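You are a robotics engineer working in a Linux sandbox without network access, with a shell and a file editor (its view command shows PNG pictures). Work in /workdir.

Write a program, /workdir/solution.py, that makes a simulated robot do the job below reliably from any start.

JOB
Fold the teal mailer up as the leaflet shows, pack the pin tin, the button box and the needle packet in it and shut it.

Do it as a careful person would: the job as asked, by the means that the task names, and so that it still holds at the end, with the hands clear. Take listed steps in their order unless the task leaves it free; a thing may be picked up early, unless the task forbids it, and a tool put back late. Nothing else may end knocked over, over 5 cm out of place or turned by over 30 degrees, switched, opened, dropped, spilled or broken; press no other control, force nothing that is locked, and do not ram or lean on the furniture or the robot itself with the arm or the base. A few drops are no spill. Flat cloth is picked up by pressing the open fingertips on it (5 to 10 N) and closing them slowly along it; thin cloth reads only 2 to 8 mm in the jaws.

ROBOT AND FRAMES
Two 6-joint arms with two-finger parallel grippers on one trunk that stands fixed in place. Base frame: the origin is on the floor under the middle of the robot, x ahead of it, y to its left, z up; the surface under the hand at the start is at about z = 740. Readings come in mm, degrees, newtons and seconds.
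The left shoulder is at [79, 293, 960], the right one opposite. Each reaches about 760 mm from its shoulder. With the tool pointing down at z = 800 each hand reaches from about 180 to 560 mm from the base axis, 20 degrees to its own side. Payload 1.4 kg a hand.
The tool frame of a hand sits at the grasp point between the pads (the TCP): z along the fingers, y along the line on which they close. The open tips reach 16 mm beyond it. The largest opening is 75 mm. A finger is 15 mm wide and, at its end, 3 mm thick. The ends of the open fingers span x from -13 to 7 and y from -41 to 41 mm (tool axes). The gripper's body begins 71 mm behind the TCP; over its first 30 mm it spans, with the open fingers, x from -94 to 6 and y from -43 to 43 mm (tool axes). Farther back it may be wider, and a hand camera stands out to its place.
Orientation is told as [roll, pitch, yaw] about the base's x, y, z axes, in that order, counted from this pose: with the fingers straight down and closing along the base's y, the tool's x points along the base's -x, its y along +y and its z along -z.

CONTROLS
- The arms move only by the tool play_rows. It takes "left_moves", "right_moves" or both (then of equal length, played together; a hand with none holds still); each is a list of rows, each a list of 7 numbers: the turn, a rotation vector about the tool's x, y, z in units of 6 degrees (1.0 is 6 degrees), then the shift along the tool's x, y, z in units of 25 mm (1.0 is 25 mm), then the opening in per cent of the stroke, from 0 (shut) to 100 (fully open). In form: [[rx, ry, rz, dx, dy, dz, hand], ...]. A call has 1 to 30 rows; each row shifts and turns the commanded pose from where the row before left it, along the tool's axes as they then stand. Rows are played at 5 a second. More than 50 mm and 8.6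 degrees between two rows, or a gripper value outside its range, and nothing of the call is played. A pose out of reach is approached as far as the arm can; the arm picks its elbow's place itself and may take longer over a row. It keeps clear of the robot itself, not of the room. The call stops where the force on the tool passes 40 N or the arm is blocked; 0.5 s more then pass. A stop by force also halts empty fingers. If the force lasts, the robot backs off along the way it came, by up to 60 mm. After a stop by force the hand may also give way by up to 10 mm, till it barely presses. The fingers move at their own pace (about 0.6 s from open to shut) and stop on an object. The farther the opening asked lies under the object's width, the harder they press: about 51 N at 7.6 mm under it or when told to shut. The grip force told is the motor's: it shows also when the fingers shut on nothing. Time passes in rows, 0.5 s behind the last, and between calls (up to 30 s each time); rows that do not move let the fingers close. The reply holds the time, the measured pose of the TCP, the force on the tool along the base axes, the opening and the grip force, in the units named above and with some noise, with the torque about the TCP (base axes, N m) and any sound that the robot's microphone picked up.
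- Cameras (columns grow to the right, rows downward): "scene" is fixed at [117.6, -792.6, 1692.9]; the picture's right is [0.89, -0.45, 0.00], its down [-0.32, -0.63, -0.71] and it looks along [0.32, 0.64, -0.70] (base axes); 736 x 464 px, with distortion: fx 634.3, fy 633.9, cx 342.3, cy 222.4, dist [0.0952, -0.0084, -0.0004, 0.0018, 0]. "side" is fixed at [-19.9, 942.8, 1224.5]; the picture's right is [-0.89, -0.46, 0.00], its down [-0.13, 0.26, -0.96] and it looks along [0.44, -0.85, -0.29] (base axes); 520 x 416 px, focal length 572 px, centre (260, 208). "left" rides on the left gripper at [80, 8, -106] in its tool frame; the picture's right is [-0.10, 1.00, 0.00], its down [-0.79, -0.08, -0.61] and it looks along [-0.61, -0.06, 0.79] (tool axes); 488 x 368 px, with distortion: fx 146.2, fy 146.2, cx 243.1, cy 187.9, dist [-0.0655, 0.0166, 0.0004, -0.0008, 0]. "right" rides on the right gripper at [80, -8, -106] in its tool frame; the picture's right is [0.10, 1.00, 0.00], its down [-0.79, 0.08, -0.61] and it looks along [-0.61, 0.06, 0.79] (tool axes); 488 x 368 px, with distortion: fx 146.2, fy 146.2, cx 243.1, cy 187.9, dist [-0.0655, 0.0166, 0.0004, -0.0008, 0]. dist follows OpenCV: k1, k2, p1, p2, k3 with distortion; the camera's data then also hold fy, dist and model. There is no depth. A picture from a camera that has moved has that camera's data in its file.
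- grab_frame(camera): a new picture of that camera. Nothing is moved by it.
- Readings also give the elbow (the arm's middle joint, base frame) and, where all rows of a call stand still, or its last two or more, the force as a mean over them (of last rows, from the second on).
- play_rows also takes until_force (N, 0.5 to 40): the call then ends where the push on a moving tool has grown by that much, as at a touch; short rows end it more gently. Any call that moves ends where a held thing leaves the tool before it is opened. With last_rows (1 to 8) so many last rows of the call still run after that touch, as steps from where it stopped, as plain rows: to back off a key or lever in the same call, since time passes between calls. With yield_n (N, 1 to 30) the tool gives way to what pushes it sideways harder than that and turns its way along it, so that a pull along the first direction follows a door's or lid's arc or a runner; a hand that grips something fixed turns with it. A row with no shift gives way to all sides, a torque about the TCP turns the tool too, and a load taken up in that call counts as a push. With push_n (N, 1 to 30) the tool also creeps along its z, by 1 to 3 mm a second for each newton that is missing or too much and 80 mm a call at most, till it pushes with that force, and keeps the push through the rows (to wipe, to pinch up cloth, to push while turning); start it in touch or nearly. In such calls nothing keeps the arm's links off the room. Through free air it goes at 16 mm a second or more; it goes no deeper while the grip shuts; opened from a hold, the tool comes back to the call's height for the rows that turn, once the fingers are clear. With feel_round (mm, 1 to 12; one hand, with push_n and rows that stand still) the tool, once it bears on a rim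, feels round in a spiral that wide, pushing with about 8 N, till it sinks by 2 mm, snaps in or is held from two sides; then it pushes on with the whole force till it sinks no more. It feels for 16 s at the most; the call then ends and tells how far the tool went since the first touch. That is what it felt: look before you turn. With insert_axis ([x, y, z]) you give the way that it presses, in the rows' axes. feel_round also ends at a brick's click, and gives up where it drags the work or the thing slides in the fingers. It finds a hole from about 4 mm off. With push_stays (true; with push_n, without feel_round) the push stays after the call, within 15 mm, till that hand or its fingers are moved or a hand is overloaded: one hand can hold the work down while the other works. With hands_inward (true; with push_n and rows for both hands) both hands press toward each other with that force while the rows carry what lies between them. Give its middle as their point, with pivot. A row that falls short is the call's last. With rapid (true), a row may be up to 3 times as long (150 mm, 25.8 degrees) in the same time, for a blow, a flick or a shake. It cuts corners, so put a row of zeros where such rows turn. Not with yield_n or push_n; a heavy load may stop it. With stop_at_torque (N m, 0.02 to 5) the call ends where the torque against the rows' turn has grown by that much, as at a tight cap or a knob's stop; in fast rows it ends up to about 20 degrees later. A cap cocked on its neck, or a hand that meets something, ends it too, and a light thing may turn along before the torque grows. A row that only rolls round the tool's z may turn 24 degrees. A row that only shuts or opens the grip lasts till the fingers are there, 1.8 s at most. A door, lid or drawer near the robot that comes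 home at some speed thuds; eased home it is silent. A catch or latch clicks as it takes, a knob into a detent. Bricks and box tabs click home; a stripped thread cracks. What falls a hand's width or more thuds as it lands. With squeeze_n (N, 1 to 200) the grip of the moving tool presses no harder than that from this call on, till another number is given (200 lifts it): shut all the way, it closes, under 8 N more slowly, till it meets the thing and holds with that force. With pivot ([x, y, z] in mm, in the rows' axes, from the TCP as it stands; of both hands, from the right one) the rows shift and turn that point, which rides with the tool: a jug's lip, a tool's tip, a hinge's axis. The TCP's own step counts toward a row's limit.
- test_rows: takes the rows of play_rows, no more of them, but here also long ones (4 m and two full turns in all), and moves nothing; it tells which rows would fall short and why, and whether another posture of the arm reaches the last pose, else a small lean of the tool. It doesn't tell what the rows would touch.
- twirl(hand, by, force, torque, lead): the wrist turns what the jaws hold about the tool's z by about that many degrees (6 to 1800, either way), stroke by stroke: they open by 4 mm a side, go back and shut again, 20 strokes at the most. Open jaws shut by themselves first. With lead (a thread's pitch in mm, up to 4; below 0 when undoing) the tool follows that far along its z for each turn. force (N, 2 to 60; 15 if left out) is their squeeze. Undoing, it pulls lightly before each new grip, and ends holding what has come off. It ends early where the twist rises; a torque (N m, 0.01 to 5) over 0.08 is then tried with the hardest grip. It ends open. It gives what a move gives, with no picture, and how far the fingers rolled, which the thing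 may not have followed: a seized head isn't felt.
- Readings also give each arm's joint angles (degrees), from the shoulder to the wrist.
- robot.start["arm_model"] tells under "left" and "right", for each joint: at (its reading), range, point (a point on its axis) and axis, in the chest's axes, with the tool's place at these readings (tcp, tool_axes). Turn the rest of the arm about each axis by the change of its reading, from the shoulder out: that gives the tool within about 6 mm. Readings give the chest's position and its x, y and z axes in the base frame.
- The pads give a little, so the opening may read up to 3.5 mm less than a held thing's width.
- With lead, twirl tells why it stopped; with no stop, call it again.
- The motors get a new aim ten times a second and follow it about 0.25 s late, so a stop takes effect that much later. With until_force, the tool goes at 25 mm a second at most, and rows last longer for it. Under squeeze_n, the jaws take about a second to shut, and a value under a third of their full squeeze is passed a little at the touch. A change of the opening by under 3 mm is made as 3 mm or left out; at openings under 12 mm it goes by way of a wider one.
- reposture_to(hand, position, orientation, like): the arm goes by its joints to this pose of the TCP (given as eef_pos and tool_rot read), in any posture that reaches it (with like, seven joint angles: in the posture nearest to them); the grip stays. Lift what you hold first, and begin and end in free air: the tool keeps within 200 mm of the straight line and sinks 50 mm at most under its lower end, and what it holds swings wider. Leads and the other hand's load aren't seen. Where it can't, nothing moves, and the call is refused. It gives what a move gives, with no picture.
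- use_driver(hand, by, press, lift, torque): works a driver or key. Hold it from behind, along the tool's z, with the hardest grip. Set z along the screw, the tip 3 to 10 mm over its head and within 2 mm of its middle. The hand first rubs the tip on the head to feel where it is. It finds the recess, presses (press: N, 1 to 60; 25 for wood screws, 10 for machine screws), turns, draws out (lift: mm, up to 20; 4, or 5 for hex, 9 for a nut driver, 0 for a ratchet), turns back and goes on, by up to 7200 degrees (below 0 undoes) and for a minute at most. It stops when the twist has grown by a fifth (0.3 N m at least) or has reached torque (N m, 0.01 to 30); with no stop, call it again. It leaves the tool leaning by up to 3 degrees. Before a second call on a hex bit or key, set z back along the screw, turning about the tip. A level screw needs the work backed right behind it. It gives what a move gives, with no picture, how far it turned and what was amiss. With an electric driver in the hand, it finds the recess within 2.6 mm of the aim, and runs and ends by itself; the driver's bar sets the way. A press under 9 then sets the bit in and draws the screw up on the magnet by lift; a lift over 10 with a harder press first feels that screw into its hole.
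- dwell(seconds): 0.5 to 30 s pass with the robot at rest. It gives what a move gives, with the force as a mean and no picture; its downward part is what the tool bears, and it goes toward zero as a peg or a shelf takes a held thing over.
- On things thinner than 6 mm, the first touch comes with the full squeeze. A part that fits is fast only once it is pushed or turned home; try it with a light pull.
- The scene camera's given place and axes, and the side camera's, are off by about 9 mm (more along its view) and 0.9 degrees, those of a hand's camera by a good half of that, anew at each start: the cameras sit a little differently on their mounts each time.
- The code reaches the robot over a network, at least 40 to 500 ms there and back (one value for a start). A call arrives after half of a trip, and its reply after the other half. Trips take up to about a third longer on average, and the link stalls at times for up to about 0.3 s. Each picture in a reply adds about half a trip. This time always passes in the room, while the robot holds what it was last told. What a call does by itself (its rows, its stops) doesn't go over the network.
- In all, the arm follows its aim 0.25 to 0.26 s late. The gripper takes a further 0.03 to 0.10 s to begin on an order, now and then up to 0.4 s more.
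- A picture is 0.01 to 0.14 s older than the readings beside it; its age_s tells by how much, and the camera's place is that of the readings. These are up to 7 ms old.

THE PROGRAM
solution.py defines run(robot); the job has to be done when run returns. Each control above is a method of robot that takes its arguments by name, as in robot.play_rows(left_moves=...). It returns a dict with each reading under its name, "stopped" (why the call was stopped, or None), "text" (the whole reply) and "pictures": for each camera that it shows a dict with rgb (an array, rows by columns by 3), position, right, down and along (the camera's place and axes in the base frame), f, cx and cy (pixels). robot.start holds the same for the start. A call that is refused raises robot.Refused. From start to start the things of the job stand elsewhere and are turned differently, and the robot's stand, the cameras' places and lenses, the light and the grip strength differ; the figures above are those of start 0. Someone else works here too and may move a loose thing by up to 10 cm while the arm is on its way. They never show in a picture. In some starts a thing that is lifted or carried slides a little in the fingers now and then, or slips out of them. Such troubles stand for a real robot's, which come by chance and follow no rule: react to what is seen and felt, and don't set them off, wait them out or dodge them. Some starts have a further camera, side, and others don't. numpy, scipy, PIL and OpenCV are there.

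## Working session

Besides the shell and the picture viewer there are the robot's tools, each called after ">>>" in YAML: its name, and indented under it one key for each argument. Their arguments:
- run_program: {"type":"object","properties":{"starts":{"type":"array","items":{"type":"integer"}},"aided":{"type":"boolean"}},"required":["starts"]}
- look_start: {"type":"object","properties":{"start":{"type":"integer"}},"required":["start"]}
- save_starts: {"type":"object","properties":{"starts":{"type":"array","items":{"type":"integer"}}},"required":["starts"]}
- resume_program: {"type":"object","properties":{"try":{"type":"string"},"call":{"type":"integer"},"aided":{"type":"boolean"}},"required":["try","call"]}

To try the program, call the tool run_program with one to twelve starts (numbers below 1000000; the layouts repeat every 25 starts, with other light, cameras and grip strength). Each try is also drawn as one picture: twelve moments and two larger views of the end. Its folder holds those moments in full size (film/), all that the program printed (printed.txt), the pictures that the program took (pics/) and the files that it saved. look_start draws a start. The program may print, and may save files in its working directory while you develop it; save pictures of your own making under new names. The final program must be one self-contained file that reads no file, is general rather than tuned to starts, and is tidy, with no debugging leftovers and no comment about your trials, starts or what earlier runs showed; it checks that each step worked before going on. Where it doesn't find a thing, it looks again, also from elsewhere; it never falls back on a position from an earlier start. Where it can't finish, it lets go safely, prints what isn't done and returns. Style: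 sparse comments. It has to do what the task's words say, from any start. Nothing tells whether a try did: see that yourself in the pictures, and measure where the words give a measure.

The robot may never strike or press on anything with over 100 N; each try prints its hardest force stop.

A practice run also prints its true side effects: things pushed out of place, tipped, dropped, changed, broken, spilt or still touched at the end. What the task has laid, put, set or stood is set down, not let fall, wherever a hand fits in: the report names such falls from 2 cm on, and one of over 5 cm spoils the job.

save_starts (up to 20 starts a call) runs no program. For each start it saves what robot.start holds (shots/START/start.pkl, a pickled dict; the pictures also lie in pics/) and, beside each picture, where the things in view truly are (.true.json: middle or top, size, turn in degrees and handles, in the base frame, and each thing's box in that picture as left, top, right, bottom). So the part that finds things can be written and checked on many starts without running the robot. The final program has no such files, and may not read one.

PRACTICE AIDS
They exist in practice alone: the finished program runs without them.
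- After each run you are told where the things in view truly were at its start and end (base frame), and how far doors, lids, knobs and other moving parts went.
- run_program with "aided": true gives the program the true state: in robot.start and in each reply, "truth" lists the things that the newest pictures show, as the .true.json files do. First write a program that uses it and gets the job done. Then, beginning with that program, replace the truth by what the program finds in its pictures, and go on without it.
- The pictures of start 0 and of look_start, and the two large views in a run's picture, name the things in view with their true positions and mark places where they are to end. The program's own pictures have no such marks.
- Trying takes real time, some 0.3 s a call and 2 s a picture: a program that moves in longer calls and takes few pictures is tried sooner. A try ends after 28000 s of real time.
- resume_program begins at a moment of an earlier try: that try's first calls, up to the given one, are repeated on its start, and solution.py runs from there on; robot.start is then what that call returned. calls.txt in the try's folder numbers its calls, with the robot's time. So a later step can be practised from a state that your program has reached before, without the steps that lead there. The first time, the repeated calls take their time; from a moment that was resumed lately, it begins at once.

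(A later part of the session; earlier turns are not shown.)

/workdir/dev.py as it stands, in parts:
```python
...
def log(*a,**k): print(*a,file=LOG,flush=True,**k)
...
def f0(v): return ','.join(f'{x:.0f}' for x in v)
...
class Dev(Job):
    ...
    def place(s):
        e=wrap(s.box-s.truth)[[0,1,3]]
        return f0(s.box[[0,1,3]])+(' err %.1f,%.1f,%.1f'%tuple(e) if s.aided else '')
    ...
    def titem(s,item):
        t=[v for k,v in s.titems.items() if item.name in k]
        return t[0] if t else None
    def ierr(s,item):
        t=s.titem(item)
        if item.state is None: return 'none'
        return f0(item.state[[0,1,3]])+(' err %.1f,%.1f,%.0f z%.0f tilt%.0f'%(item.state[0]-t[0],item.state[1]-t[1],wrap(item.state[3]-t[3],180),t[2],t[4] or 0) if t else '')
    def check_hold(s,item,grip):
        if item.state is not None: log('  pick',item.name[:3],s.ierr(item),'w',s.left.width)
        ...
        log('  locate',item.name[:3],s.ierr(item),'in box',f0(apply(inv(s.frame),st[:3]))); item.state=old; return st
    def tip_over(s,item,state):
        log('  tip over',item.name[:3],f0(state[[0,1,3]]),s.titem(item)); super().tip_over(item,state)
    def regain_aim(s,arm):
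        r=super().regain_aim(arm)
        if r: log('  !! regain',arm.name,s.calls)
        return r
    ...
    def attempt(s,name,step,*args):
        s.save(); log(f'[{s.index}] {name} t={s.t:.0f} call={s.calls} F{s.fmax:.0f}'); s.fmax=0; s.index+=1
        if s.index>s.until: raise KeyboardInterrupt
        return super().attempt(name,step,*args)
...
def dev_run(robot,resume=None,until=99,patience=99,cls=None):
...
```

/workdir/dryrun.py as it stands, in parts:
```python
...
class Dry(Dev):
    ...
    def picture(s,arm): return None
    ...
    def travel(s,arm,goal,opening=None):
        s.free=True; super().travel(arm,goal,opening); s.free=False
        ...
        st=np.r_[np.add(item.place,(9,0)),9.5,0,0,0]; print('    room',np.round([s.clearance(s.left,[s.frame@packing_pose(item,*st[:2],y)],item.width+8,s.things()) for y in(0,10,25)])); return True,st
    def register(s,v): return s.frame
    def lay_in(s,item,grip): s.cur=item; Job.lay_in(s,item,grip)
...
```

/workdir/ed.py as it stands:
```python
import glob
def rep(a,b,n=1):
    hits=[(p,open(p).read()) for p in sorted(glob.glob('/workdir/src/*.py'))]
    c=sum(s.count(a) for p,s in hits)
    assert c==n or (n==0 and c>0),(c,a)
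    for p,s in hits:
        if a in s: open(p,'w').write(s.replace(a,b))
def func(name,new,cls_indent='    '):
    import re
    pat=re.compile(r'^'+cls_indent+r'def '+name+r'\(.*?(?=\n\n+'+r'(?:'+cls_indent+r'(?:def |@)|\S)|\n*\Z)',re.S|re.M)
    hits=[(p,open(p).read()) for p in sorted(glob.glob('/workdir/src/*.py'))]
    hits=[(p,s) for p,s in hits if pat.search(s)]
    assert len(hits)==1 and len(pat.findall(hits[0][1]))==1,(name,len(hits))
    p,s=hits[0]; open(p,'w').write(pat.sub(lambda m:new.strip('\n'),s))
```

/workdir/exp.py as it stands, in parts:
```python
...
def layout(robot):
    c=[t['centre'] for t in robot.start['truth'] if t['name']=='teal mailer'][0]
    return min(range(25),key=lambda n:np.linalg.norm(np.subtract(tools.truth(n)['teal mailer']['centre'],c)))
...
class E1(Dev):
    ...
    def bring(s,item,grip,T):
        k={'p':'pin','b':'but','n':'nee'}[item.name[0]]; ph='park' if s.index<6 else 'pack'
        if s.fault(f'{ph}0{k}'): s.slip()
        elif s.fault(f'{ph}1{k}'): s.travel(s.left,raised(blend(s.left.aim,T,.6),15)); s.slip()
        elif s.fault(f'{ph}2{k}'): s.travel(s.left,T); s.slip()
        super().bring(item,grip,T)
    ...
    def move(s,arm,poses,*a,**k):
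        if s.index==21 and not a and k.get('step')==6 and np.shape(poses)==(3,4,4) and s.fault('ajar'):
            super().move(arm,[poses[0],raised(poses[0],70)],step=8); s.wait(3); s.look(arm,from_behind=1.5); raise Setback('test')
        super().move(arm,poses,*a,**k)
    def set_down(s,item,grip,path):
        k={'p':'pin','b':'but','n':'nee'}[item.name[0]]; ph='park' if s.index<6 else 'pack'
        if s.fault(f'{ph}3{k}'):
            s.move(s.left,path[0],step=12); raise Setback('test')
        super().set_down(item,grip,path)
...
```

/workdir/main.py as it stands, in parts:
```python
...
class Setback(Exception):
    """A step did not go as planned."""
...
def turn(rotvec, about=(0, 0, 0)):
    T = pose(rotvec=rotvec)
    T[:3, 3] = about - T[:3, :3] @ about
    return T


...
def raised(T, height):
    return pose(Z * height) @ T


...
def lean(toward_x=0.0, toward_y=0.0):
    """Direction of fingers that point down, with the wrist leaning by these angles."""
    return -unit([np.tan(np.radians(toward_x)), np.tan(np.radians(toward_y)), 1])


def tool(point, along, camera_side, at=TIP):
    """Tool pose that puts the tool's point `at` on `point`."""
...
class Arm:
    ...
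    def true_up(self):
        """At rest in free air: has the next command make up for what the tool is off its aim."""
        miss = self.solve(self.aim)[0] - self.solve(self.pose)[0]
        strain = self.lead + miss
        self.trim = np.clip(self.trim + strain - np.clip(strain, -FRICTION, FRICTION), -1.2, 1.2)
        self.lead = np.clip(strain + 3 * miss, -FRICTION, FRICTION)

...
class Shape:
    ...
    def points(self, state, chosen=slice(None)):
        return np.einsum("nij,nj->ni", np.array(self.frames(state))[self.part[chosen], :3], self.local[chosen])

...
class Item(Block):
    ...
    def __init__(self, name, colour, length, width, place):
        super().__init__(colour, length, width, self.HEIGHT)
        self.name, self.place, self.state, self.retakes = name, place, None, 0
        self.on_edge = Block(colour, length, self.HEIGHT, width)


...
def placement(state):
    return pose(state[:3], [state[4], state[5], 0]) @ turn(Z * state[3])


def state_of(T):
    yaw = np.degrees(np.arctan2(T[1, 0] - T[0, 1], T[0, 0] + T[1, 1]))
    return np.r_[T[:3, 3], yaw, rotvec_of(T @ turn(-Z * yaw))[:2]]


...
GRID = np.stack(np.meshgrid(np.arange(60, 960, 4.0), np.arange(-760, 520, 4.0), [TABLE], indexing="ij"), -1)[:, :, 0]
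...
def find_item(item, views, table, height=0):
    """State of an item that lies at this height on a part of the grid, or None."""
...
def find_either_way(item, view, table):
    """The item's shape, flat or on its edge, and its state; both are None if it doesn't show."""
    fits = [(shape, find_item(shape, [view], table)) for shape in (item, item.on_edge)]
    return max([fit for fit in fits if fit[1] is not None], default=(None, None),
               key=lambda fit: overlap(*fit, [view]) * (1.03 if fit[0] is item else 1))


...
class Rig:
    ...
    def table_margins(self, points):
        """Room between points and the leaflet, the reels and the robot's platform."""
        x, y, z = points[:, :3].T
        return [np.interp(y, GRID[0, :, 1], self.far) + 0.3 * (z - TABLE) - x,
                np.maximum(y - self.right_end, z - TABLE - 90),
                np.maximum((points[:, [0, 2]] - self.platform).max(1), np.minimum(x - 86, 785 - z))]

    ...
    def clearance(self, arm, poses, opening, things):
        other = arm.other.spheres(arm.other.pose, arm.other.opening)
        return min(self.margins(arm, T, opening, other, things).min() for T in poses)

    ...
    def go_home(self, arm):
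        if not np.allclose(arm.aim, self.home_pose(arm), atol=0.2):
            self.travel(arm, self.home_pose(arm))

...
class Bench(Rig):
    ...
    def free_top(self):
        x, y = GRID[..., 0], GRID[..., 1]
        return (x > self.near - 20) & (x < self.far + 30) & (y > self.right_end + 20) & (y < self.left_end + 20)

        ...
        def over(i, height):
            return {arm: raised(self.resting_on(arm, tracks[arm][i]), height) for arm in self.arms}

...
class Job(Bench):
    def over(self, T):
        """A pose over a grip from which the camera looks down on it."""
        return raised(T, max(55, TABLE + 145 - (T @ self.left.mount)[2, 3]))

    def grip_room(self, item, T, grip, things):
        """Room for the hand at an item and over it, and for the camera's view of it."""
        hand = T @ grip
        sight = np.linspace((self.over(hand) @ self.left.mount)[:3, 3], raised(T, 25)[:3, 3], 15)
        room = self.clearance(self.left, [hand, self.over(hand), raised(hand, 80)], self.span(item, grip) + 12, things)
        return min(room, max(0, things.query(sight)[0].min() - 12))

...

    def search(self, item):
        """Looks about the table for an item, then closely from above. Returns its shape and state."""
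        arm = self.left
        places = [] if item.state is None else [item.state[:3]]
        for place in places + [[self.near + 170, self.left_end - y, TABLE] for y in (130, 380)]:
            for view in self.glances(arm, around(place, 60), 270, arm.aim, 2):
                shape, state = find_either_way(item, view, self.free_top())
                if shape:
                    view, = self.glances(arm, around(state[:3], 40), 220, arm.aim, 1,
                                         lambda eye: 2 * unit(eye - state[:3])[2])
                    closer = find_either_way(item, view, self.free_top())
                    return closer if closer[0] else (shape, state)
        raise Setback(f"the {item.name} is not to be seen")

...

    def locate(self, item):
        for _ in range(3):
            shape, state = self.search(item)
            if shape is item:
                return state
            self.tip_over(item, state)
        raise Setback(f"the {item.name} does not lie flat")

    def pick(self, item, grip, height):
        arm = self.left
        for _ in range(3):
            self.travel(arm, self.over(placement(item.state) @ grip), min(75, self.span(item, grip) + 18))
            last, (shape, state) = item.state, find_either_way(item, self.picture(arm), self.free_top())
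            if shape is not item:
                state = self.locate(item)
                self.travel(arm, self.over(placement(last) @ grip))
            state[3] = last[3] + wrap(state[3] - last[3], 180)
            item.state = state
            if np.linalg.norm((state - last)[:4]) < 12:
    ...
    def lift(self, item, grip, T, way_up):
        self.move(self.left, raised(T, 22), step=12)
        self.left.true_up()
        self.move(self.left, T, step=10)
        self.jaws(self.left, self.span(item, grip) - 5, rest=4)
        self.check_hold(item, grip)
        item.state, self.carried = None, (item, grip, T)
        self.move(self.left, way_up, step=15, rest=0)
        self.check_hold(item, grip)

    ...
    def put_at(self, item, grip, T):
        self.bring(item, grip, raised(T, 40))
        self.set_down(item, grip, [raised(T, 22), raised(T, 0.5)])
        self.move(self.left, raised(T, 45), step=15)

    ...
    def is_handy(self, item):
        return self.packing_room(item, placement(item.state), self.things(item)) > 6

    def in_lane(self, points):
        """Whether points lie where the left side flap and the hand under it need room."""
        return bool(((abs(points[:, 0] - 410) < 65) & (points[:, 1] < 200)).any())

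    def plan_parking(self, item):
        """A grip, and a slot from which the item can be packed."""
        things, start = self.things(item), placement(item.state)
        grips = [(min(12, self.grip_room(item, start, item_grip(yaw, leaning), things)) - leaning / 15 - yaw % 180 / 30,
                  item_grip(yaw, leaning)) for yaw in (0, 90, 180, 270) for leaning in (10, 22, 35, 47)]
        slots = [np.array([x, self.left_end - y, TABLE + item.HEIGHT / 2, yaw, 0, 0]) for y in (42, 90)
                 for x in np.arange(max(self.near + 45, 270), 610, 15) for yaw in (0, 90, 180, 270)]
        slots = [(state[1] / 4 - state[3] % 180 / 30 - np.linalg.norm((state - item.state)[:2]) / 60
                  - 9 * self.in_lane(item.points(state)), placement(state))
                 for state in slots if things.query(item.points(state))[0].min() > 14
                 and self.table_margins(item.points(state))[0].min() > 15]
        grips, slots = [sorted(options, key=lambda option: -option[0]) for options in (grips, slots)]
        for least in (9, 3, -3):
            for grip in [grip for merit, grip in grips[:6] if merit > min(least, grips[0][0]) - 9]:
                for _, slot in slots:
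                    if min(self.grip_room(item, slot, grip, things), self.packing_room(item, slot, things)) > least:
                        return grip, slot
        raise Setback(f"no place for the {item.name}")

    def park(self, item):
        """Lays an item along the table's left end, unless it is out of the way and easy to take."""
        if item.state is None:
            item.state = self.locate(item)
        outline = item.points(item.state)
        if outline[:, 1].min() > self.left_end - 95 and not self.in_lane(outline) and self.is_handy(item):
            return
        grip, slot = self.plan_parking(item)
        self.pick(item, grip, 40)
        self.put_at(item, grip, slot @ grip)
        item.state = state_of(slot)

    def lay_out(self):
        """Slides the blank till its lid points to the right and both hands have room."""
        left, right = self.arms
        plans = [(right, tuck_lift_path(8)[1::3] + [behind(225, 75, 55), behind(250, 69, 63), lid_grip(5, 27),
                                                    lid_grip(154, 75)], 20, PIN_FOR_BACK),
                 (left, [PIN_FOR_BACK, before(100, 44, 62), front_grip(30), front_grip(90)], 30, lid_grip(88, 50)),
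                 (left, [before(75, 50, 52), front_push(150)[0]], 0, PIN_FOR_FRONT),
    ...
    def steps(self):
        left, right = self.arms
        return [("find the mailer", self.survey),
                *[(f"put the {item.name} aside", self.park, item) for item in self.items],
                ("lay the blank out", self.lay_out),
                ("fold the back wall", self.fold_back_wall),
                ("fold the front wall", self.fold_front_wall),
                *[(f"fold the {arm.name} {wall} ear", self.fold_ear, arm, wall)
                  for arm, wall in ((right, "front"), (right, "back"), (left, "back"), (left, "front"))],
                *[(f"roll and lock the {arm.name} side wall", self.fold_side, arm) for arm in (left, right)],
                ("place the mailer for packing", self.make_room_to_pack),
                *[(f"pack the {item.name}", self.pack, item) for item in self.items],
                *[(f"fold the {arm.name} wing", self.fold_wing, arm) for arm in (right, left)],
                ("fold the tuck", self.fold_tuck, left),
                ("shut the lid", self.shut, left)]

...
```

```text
truly, at the start (base frame, mm): teal mailer middle [470.0, -203.0, 741.0], turned -172.0 degrees; pin tin middle [488.0, 73.0, 748.0], turned -140.0 degrees; teal mailer inside top [470.0, -207.0, 743.0], turned -172.0 degrees; button box middle [402.0, -15.0, 748.0], turned 167.0 degrees; needle packet middle [607.0, -18.0, 748.0], turned 140.0 degrees; teal mailer right wall top middle [334.0, -222.0, 741.0], turned to -0.0 degrees (shut 90.0, open 0.0); teal mailer right inner wall middle [304.0, -226.0, 741.0], turned to -0.0 degrees (shut 90.0, open 0.0); teal mailer right outer wall middle [365.0, -217.0, 741.0], turned to -0.0 degrees (shut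 90.0, open 0.0); teal mailer right back ear middle [385.0, -288.0, 741.0], turned to 0.0 degrees (shut 90.0, open 0.0); teal mailer right front ear middle [366.0, -144.0, 741.0], turned to -0.0 degrees (shut 90.0, open 0.0); teal mailer right lid wing middle [404.0, -360.0, 741.0], turned to 0.0 degrees (shut 90.0, open 0.0); teal mailer back wall middle [480.0, -277.0, 741.0], turned to -0.0 degrees (shut 90.0, open 0.0); teal mailer front wall middle [460.0, -130.0, 741.0], turned to 0.0 degrees (shut 90.0, open 0.0); teal mailer lid middle [489.0, -348.0, 741.0], turned to -0.0 degrees (shut 90.0, open 0.0); teal mailer left back ear middle [574.0, -262.0, 741.0], turned to 0.0 degrees (shut 90.0, open 0.0); teal mailer tuck flap middle [499.0, -416.0, 741.0], turned to -0.0 degrees (shut 90.0, open 0.0)
truly, at the end (base frame, mm): teal mailer middle [373.0, -70.0, 741.0], turned 108.0 degrees; pin tin middle [402.0, -91.0, 751.0], turned 108.0 degrees; teal mailer inside top [370.0, -71.0, 743.0], turned 108.0 degrees; button box middle [385.0, -39.0, 751.0], turned 108.0 degrees; needle packet middle [351.0, -78.0, 751.0], turned 110.0 degrees; teal mailer right wall top middle [350.0, 2.0, 796.0], turned to 92.8 degrees (shut 90.0, open 0.0); ribbon reel middle [354.0, -595.0, 778.0], turned 0.0 degrees; teal mailer right outer wall middle [349.0, 5.0, 769.0], turned to 89.5 degrees (shut 90.0, open 0.0); ribbon reel middle [408.0, -595.0, 778.0], turned 0.0 degrees; teal mailer right front ear middle [376.0, 10.0, 768.0], turned to 89.4 degrees (shut 90.0, open 0.0); teal mailer right inner wall middle [351.0, -2.0, 769.0], turned to 86.4 degrees (shut 90.0, open 0.0); teal mailer right lid wing middle [352.0, -8.0, 775.0], turned to 94.8 degrees (shut 90.0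, open 0.0); teal mailer right back ear middle [326.0, -6.0, 767.0], turned to 89.4 degrees (shut 90.0, open 0.0); ribbon reel middle [462.0, -595.0, 778.0], turned 0.0 degrees; teal mailer lid middle [373.0, -70.0, 795.0], turned to 90.9 degrees (shut 90.0, open 0.0); reel holder middle [462.0, -595.0, 747.0], turned 0.0 degrees
truly, parts that move: teal mailer right wall top turns from 90 (shut) to 0 (open) degrees: -0 at the start, -0 to 98.8 on the way, 92.8 at the end; teal mailer right inner wall turns from 90 (shut) to 0 (open) degrees: -0 at the start, -0 to 110.2 on the way, 86.4 at the end; teal mailer right outer wall turns from 90 (shut) to 0 (open) degrees: -0 at the start, -0 to 90.5 on the way, 89.5 at the end; teal mailer right back ear turns from 90 (shut) to 0 (open) degrees: 0 at the start, -54.3 to 151 on the way, 89.4 at the end; teal mailer right front ear turns from 90 (shut) to 0 (open) degrees: -0 at the start, -22.4 to 154.7 on the way, 89.4 at the end; teal mailer right lid wing turns from 90 (shut) to 0 (open) degrees: 0 at the start, 0 to 159.4 on the way, 94.8 at the end; teal mailer back wall turns from 90 (shut) to 0 (open) degrees: -0 at the start, -0.1 to 153.5 on the way, 91.3 at the end; teal mailer front wall turns from 90 (shut) to 0 (open) degrees: 0 at the start, 0 to 144.3 on the way, 89.1 at the end
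The mailer is folded, packed and shut.
```

```bash
cd /workdir; ls runs/096_start180/pics | grep png | tr '\n' ' ' | cut -c1-1500; grep -c . runs/096_start180/calls.txt; grep -n grab runs/096_start180/calls.txt | tail -n 48 | cut -d: -f2 | awk '{printf "%s@%s ",$1,$2}'
```

```text
000_left.png 000_right.png 000_scene.png 000_side.png 004_right.png 005_left.png 010_right.png 013_right.png 016_right.png 019_right.png 021_right.png 025_right.png 029_left.png 031_left.png 035_left.png 038_left.png 040_left.png 043_left.png 046_left.png 049_left.png 063_left.png 076_left.png 084_left.png 097_left.png 115_right.png 135_right.png 154_right.png 172_right.png 176_left.png 182_right.png 191_right.png 214_left.png 229_left.png 249_left.png 259_right.png 271_right.png 283_right.png 290_right.png 299_left.png 311_left.png 318_left.png 330_left.png 336_left.png 349_left.png 369_left.png 385_left.png 394_right.png 416_right.png 432_left.png 434_left.png 440_left.png 447_left.png 450_left.png 452_left.png 454_left.png 460_left.png 470_left.png 472_left.png 480_left.png 490_left.png 492_left.png 498_left.png 509_left.png 511_left.png 517_left.png 519_left.png 525_left.png 539_left.png 541_left.png 
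493
57@159.0 63@172.0 74@193.0 90@227.1 107@265.3 124@300.7 140@333.1 143@348.3 149@363.1 157@387.9 177@437.9 191@473.2 209@526.3 218@555.1 229@587.6 240@624.0 246@639.6 255@663.2 266@694.6 272@714.2 283@748.5 289@764.6 301@789.3 320@833.9 335@871.8 344@895.5 365@944.0 380@980.9 382@985.1 388@998.6 395@1017.4 397@1022.4 399@1027.3 401@1031.5 407@1046.2 417@1070.3 419@1074.7 426@1088.0 436@1111.7 438@1118.3 444@1131.5 454@1157.5 456@1162.1 462@1177.2 464@1183.7 470@1195.9 483@1229.4 485@1235.4 
```

```bash
cd /workdir; python - <<'E'
import cv2,numpy as np
ims=[]
for k in '063 076 084 097 432 447 454 460 480'.split():
    im=cv2.imread(f'runs/096_start180/pics/{k}_left.png'); im=cv2.resize(im,None,fx=.85,fy=.85,interpolation=cv2.INTER_AREA); cv2.putText(im,k,(4,18),0,.6,(0,0,255),2); ims.append(im)
cv2.imwrite('tmp/s180.png',np.vstack([np.hstack(ims[i:i+3]) for i in (0,3,6)]))
E
```

```text
(no output)
```

View /workdir/tmp/s180.png

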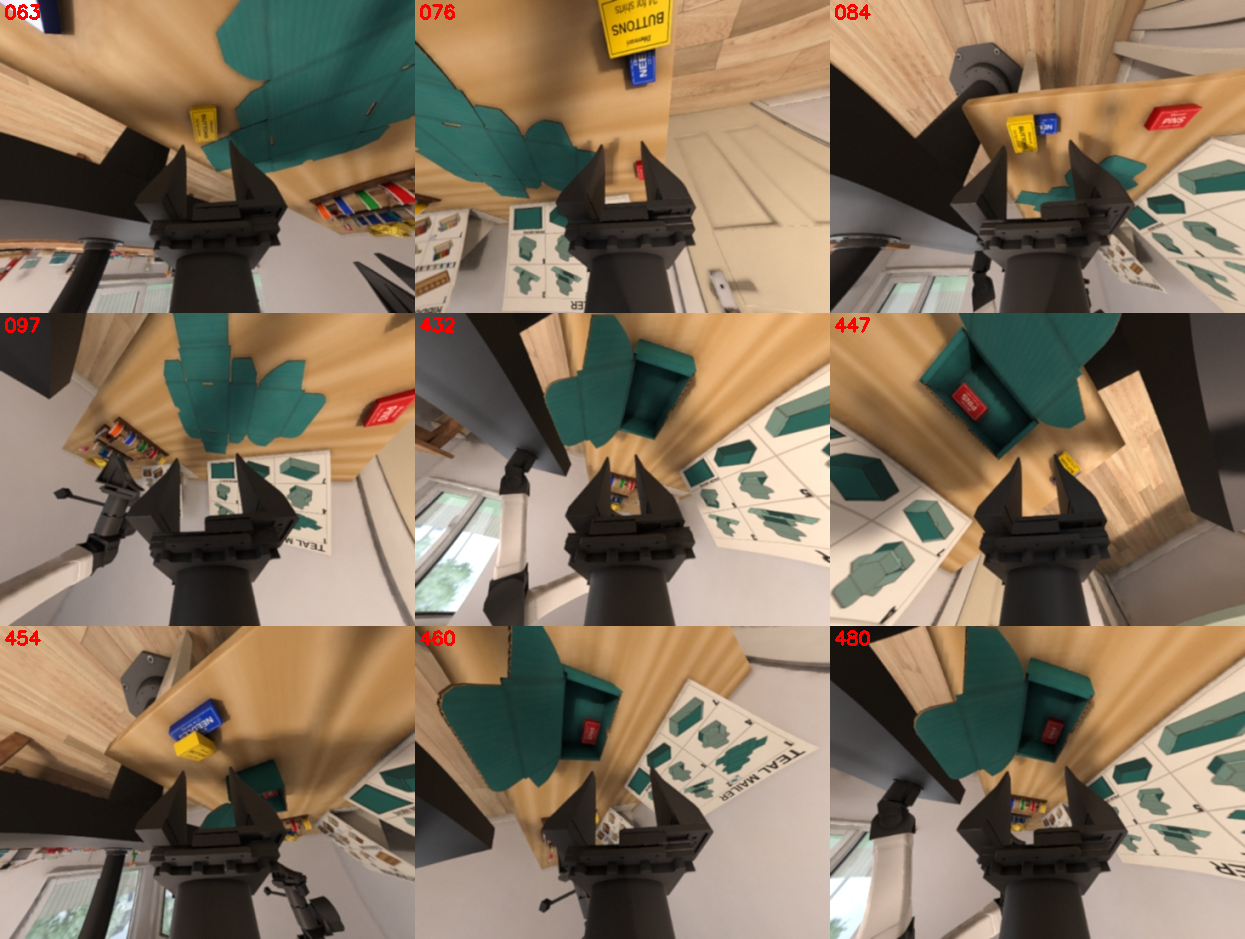

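```bash
cd /workdir; python - <<'E'
from ed import *
rep("self.name, self.place, self.state, self.retakes = name, place, None, 0","self.name, self.place, self.state = name, place, None\n        self.misses = self.retakes = 0",1)
rep('''    def search(self, item):''','''    def check_neighbours(self, item, view, place):
        """Notes other items that have been moved near a place."""
        near = self.free_top() & (np.linalg.norm(GRID - place, axis=-1) < 110)
        for other in self.items:
            state = None if other is item or other.state is None else find_item(other, [view], near)
            if state is not None and np.linalg.norm((state - other.state)[:2]) > 10:
                other.state = state

    def search(self, item):''',1)
rep('''                    closer = find_either_way(item, view, self.free_top())
''','''                    self.check_neighbours(item, view, state[:3])
                    closer = find_either_way(item, view, self.free_top())
''',1)
func('tip_over','''
    def shove(self, item, shape, state, heights, length):
        """Strokes shut fingers across an item, from a height to a height, toward the most room."""
        things, options = self.things(item), []
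        for yaw, way, leaning in product(range(0, 360, 90 if shape is item else 180), (1, -1), (10, 25, 40)):
            foot = raised(placement(state), -shape.height / 2) @ turn(Z * yaw)
            start = -(shape.length if yaw % 180 else shape.width) / 2 - 16
            track = (start, 70), (start, heights[0]), (start + length, heights[1]), (start + length - 8, 70)
            stroke = [foot @ tool([0, way * y, z], lean(leaning, 0), X) for y, z in track]
            landing = item.points(state) + foot[:3, 1] * way * (length - 10)
            rooms = np.array([self.clearance(self.left, stroke, 0, things), things.query(landing)[0].min(),
                              2 * (landing[:, 0].min() - self.near), 2 * (self.left_end - landing[:, 1].max()),
                              self.table_margins(landing)[0].min()])
            options.append((np.logaddexp.reduce(-np.r_[rooms, 30] / 7) + leaning / 100, stroke))
        stroke = min(options, key=lambda option: option[0])[1]
        self.travel(self.left, stroke[0], 0)
        self.move(self.left, stroke[1], step=12)
        self.left.true_up()
        self.move(self.left, stroke[2:], step=6)
''')
func('locate','''
    def locate(self, item):
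        """Finds an item, and tips it over if it stands on its edge."""
        for _ in range(3):
            shape, state = self.search(item)
            if shape is item:
                return state
            self.shove(item, shape, state, (shape.height - 15, shape.height), 30)
        raise Setback(f"the {item.name} does not lie flat")

    def get_at(self, item):
        """An item that could not be taken is swept off what it may lie on, or else pushed into the open."""
        if item.state is None or item.misses > 1:
            item.state = self.locate(item)
        if item.misses > 1:
            self.shove(item, item, item.state, [9 if item.misses % 2 else 22] * 2, 60)
            item.state = self.locate(item)
''')
rep('''        arm = self.left
        for _ in range(3):
            self.travel(arm, self.over(''','''        arm = self.left
        item.misses += 1
        for _ in range(3):
            self.travel(arm, self.over(''',1)
rep('''        item.state, self.carried = None, (item, grip, T)
''','''        item.state, item.misses, self.carried = None, 0, (item, grip, T)
''',1)
rep('''        raise Setback(f"no place for the {item.name}")
''','''        item.misses += 1
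        raise Setback(f"no place for the {item.name}")
''',1)
func('park','''
    def park(self, item):
        grip, slot = self.plan_parking(item)
        self.pick(item, grip, 40)
        self.bring(item, grip, self.over(slot @ grip))
        self.check_neighbours(item, self.picture(self.left), slot[:3, 3])
        if self.things().query(item.points(state_of(slot)))[0].min() < 8:
            raise Setback("its place has been taken")
        self.put_at(item, grip, slot @ grip)
        item.state = state_of(slot)

    def put_aside(self, item):
        """Lays an item along the table's left end, unless it is out of the way and easy to take."""
        self.get_at(item)
        outline = item.points(item.state)
        if outline[:, 1].min() < self.left_end - 95 or self.in_lane(outline) or not self.is_handy(item):
            self.park(item)
''')
rep('''aside", self.park, item)''','''aside", self.put_aside, item)''',1)
rep('''            if item.state is None:
                item.state = self.locate(item)
            if not self.is_handy(item) and''','''            self.get_at(item)
            if not self.is_handy(item) and''',1)
s=open('/workdir/dev.py').read()
a=s.index("    def tip_over("); b=s.index("    def regain_aim(")
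s=s[:a]+'''    def shove(s,item,shape,state,h,l):
        log('  shove',item.name[:3],h,f0(state[[0,1,3]]),s.titem(item)); super().shove(item,shape,state,h,l)
    def check_neighbours(s,item,view,place):
        old=[i.state for i in s.items]; super().check_neighbours(item,view,place)
        for i,o in zip(s.items,old):
            if i.state is not o: log('  neighbour',i.name[:3],f0(o[:2]),'->',s.ierr(i))
'''+s[b:]
open('/workdir/dev.py','w').write(s)
E
sed -i 's/^    def register(s,v): return s.frame/    def register(s,v): return s.frame\n    def check_neighbours(s,*a): pass/' dryrun.py
cat >> exp.py <<'E'
STACK={}
class E2(E1):
    """stack: one item is set down on another; blind: the other's place is misremembered"""
    def __init__(s,robot): s.case=STACK[layout(robot)]; super().__init__(robot)
    def stack(s):
        mode,top,low,dx,dy,yaw=s.case; top,low=s.items[top],s.items[low]
        grip,_=s.plan_parking(top); slot=placement(low.state+[dx,dy,0,0,0,0])@turn(Z*yaw)
        if s.grip_room(top,raised(slot@turn(Z*180),20),grip,cKDTree(np.zeros((1,3))))>s.grip_room(top,raised(slot,20),grip,cKDTree(np.zeros((1,3)))): slot=slot@turn(Z*180)
        if mode=='blind':
            low.state=low.state+[0,-90,0,0,0,0]; plan=s.plan_parking
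            def once(item): del s.plan_parking; return grip,slot
            s.plan_parking=once; s.attempt('blind park',s.park,top); log('  items',s.titems); return
        s.pick(top,grip,60); T=raised(slot@grip,16); s.bring(top,grip,raised(T,45)); s.set_down(top,grip,[raised(T,22),raised(T,.5)]); s.move(s.left,raised(T,60),step=15)
        top.state=state_of(slot); s.go_home(s.left); s.picture(s.left); log('  stacked',s.titems)
        for it in sorted((top,low),key=s.items.index): s.attempt('retake '+it.name,s.retake,it)
        s.go_home(s.left); s.picture(s.left); log('  items',s.titems)
    def retake(s,item): s.get_at(item); s.park(item)
    def save(s): pass
    def steps(s): return Job.steps(s)[:4]+[('stack',s.stack)]
E
cat > solution.py <<'E'
import sys; sys.path.insert(0,'/workdir')
from exp import *
STACK.update({5:('stack',1,2,-14,-26,90),0:('stack',0,1,4,-6,20),17:('stack',2,0,30,-10,0),21:('blind',1,2,-10,-20,90),7:('blind',0,1,25,-10,0)})
def run(robot): dev_run(robot,patience=12,cls=E2)
E
./dra 5 8 | cut -c1-300
```

```text
5:  items at ['510,138,0', '285,138,90', '375,138,180'] total 1125.6000000000668 
8:  items at ['515,288,180', '434,274,-117', '605,240,0'] total 1044.6000000000558 
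```

```bash
cd /workdir && ls && cat solution.py | head -50 && wc -l main.py good_095.py src/*
```

```text
__pycache__
build.sh
dev.py
dr
dra
dry.py
dryrun.py
ed.py
exp.py
fake.py
geo.py
good_075.py
good_080.py
good_095.py
kin.py
lg
log.txt
main.py
off.py
pics
probe.py
remeasure.py
runs
see.py
shots
sol
solution.py
src
start0
steps.py
steps2.py
tab.py
tmp
tools.py
trace.txt
trc
vis.py
import sys; sys.path.insert(0,'/workdir')
from exp import *
STACK.update({5:('stack',1,2,-14,-26,90),0:('stack',0,1,4,-6,20),17:('stack',2,0,30,-10,0),21:('blind',1,2,-10,-20,90),7:('blind',0,1,25,-10,0)})
def run(robot): dev_run(robot,patience=12,cls=E2)
  2083 main.py
  2056 good_095.py
   113 src/a_geometry.py
   152 src/b_arm.py
   169 src/c_shapes.py
   289 src/d_vision.py
   206 src/e_rig.py
   164 src/f_poses.py
   347 src/g_bench.py
   643 src/h_job.py
  6222 total
```

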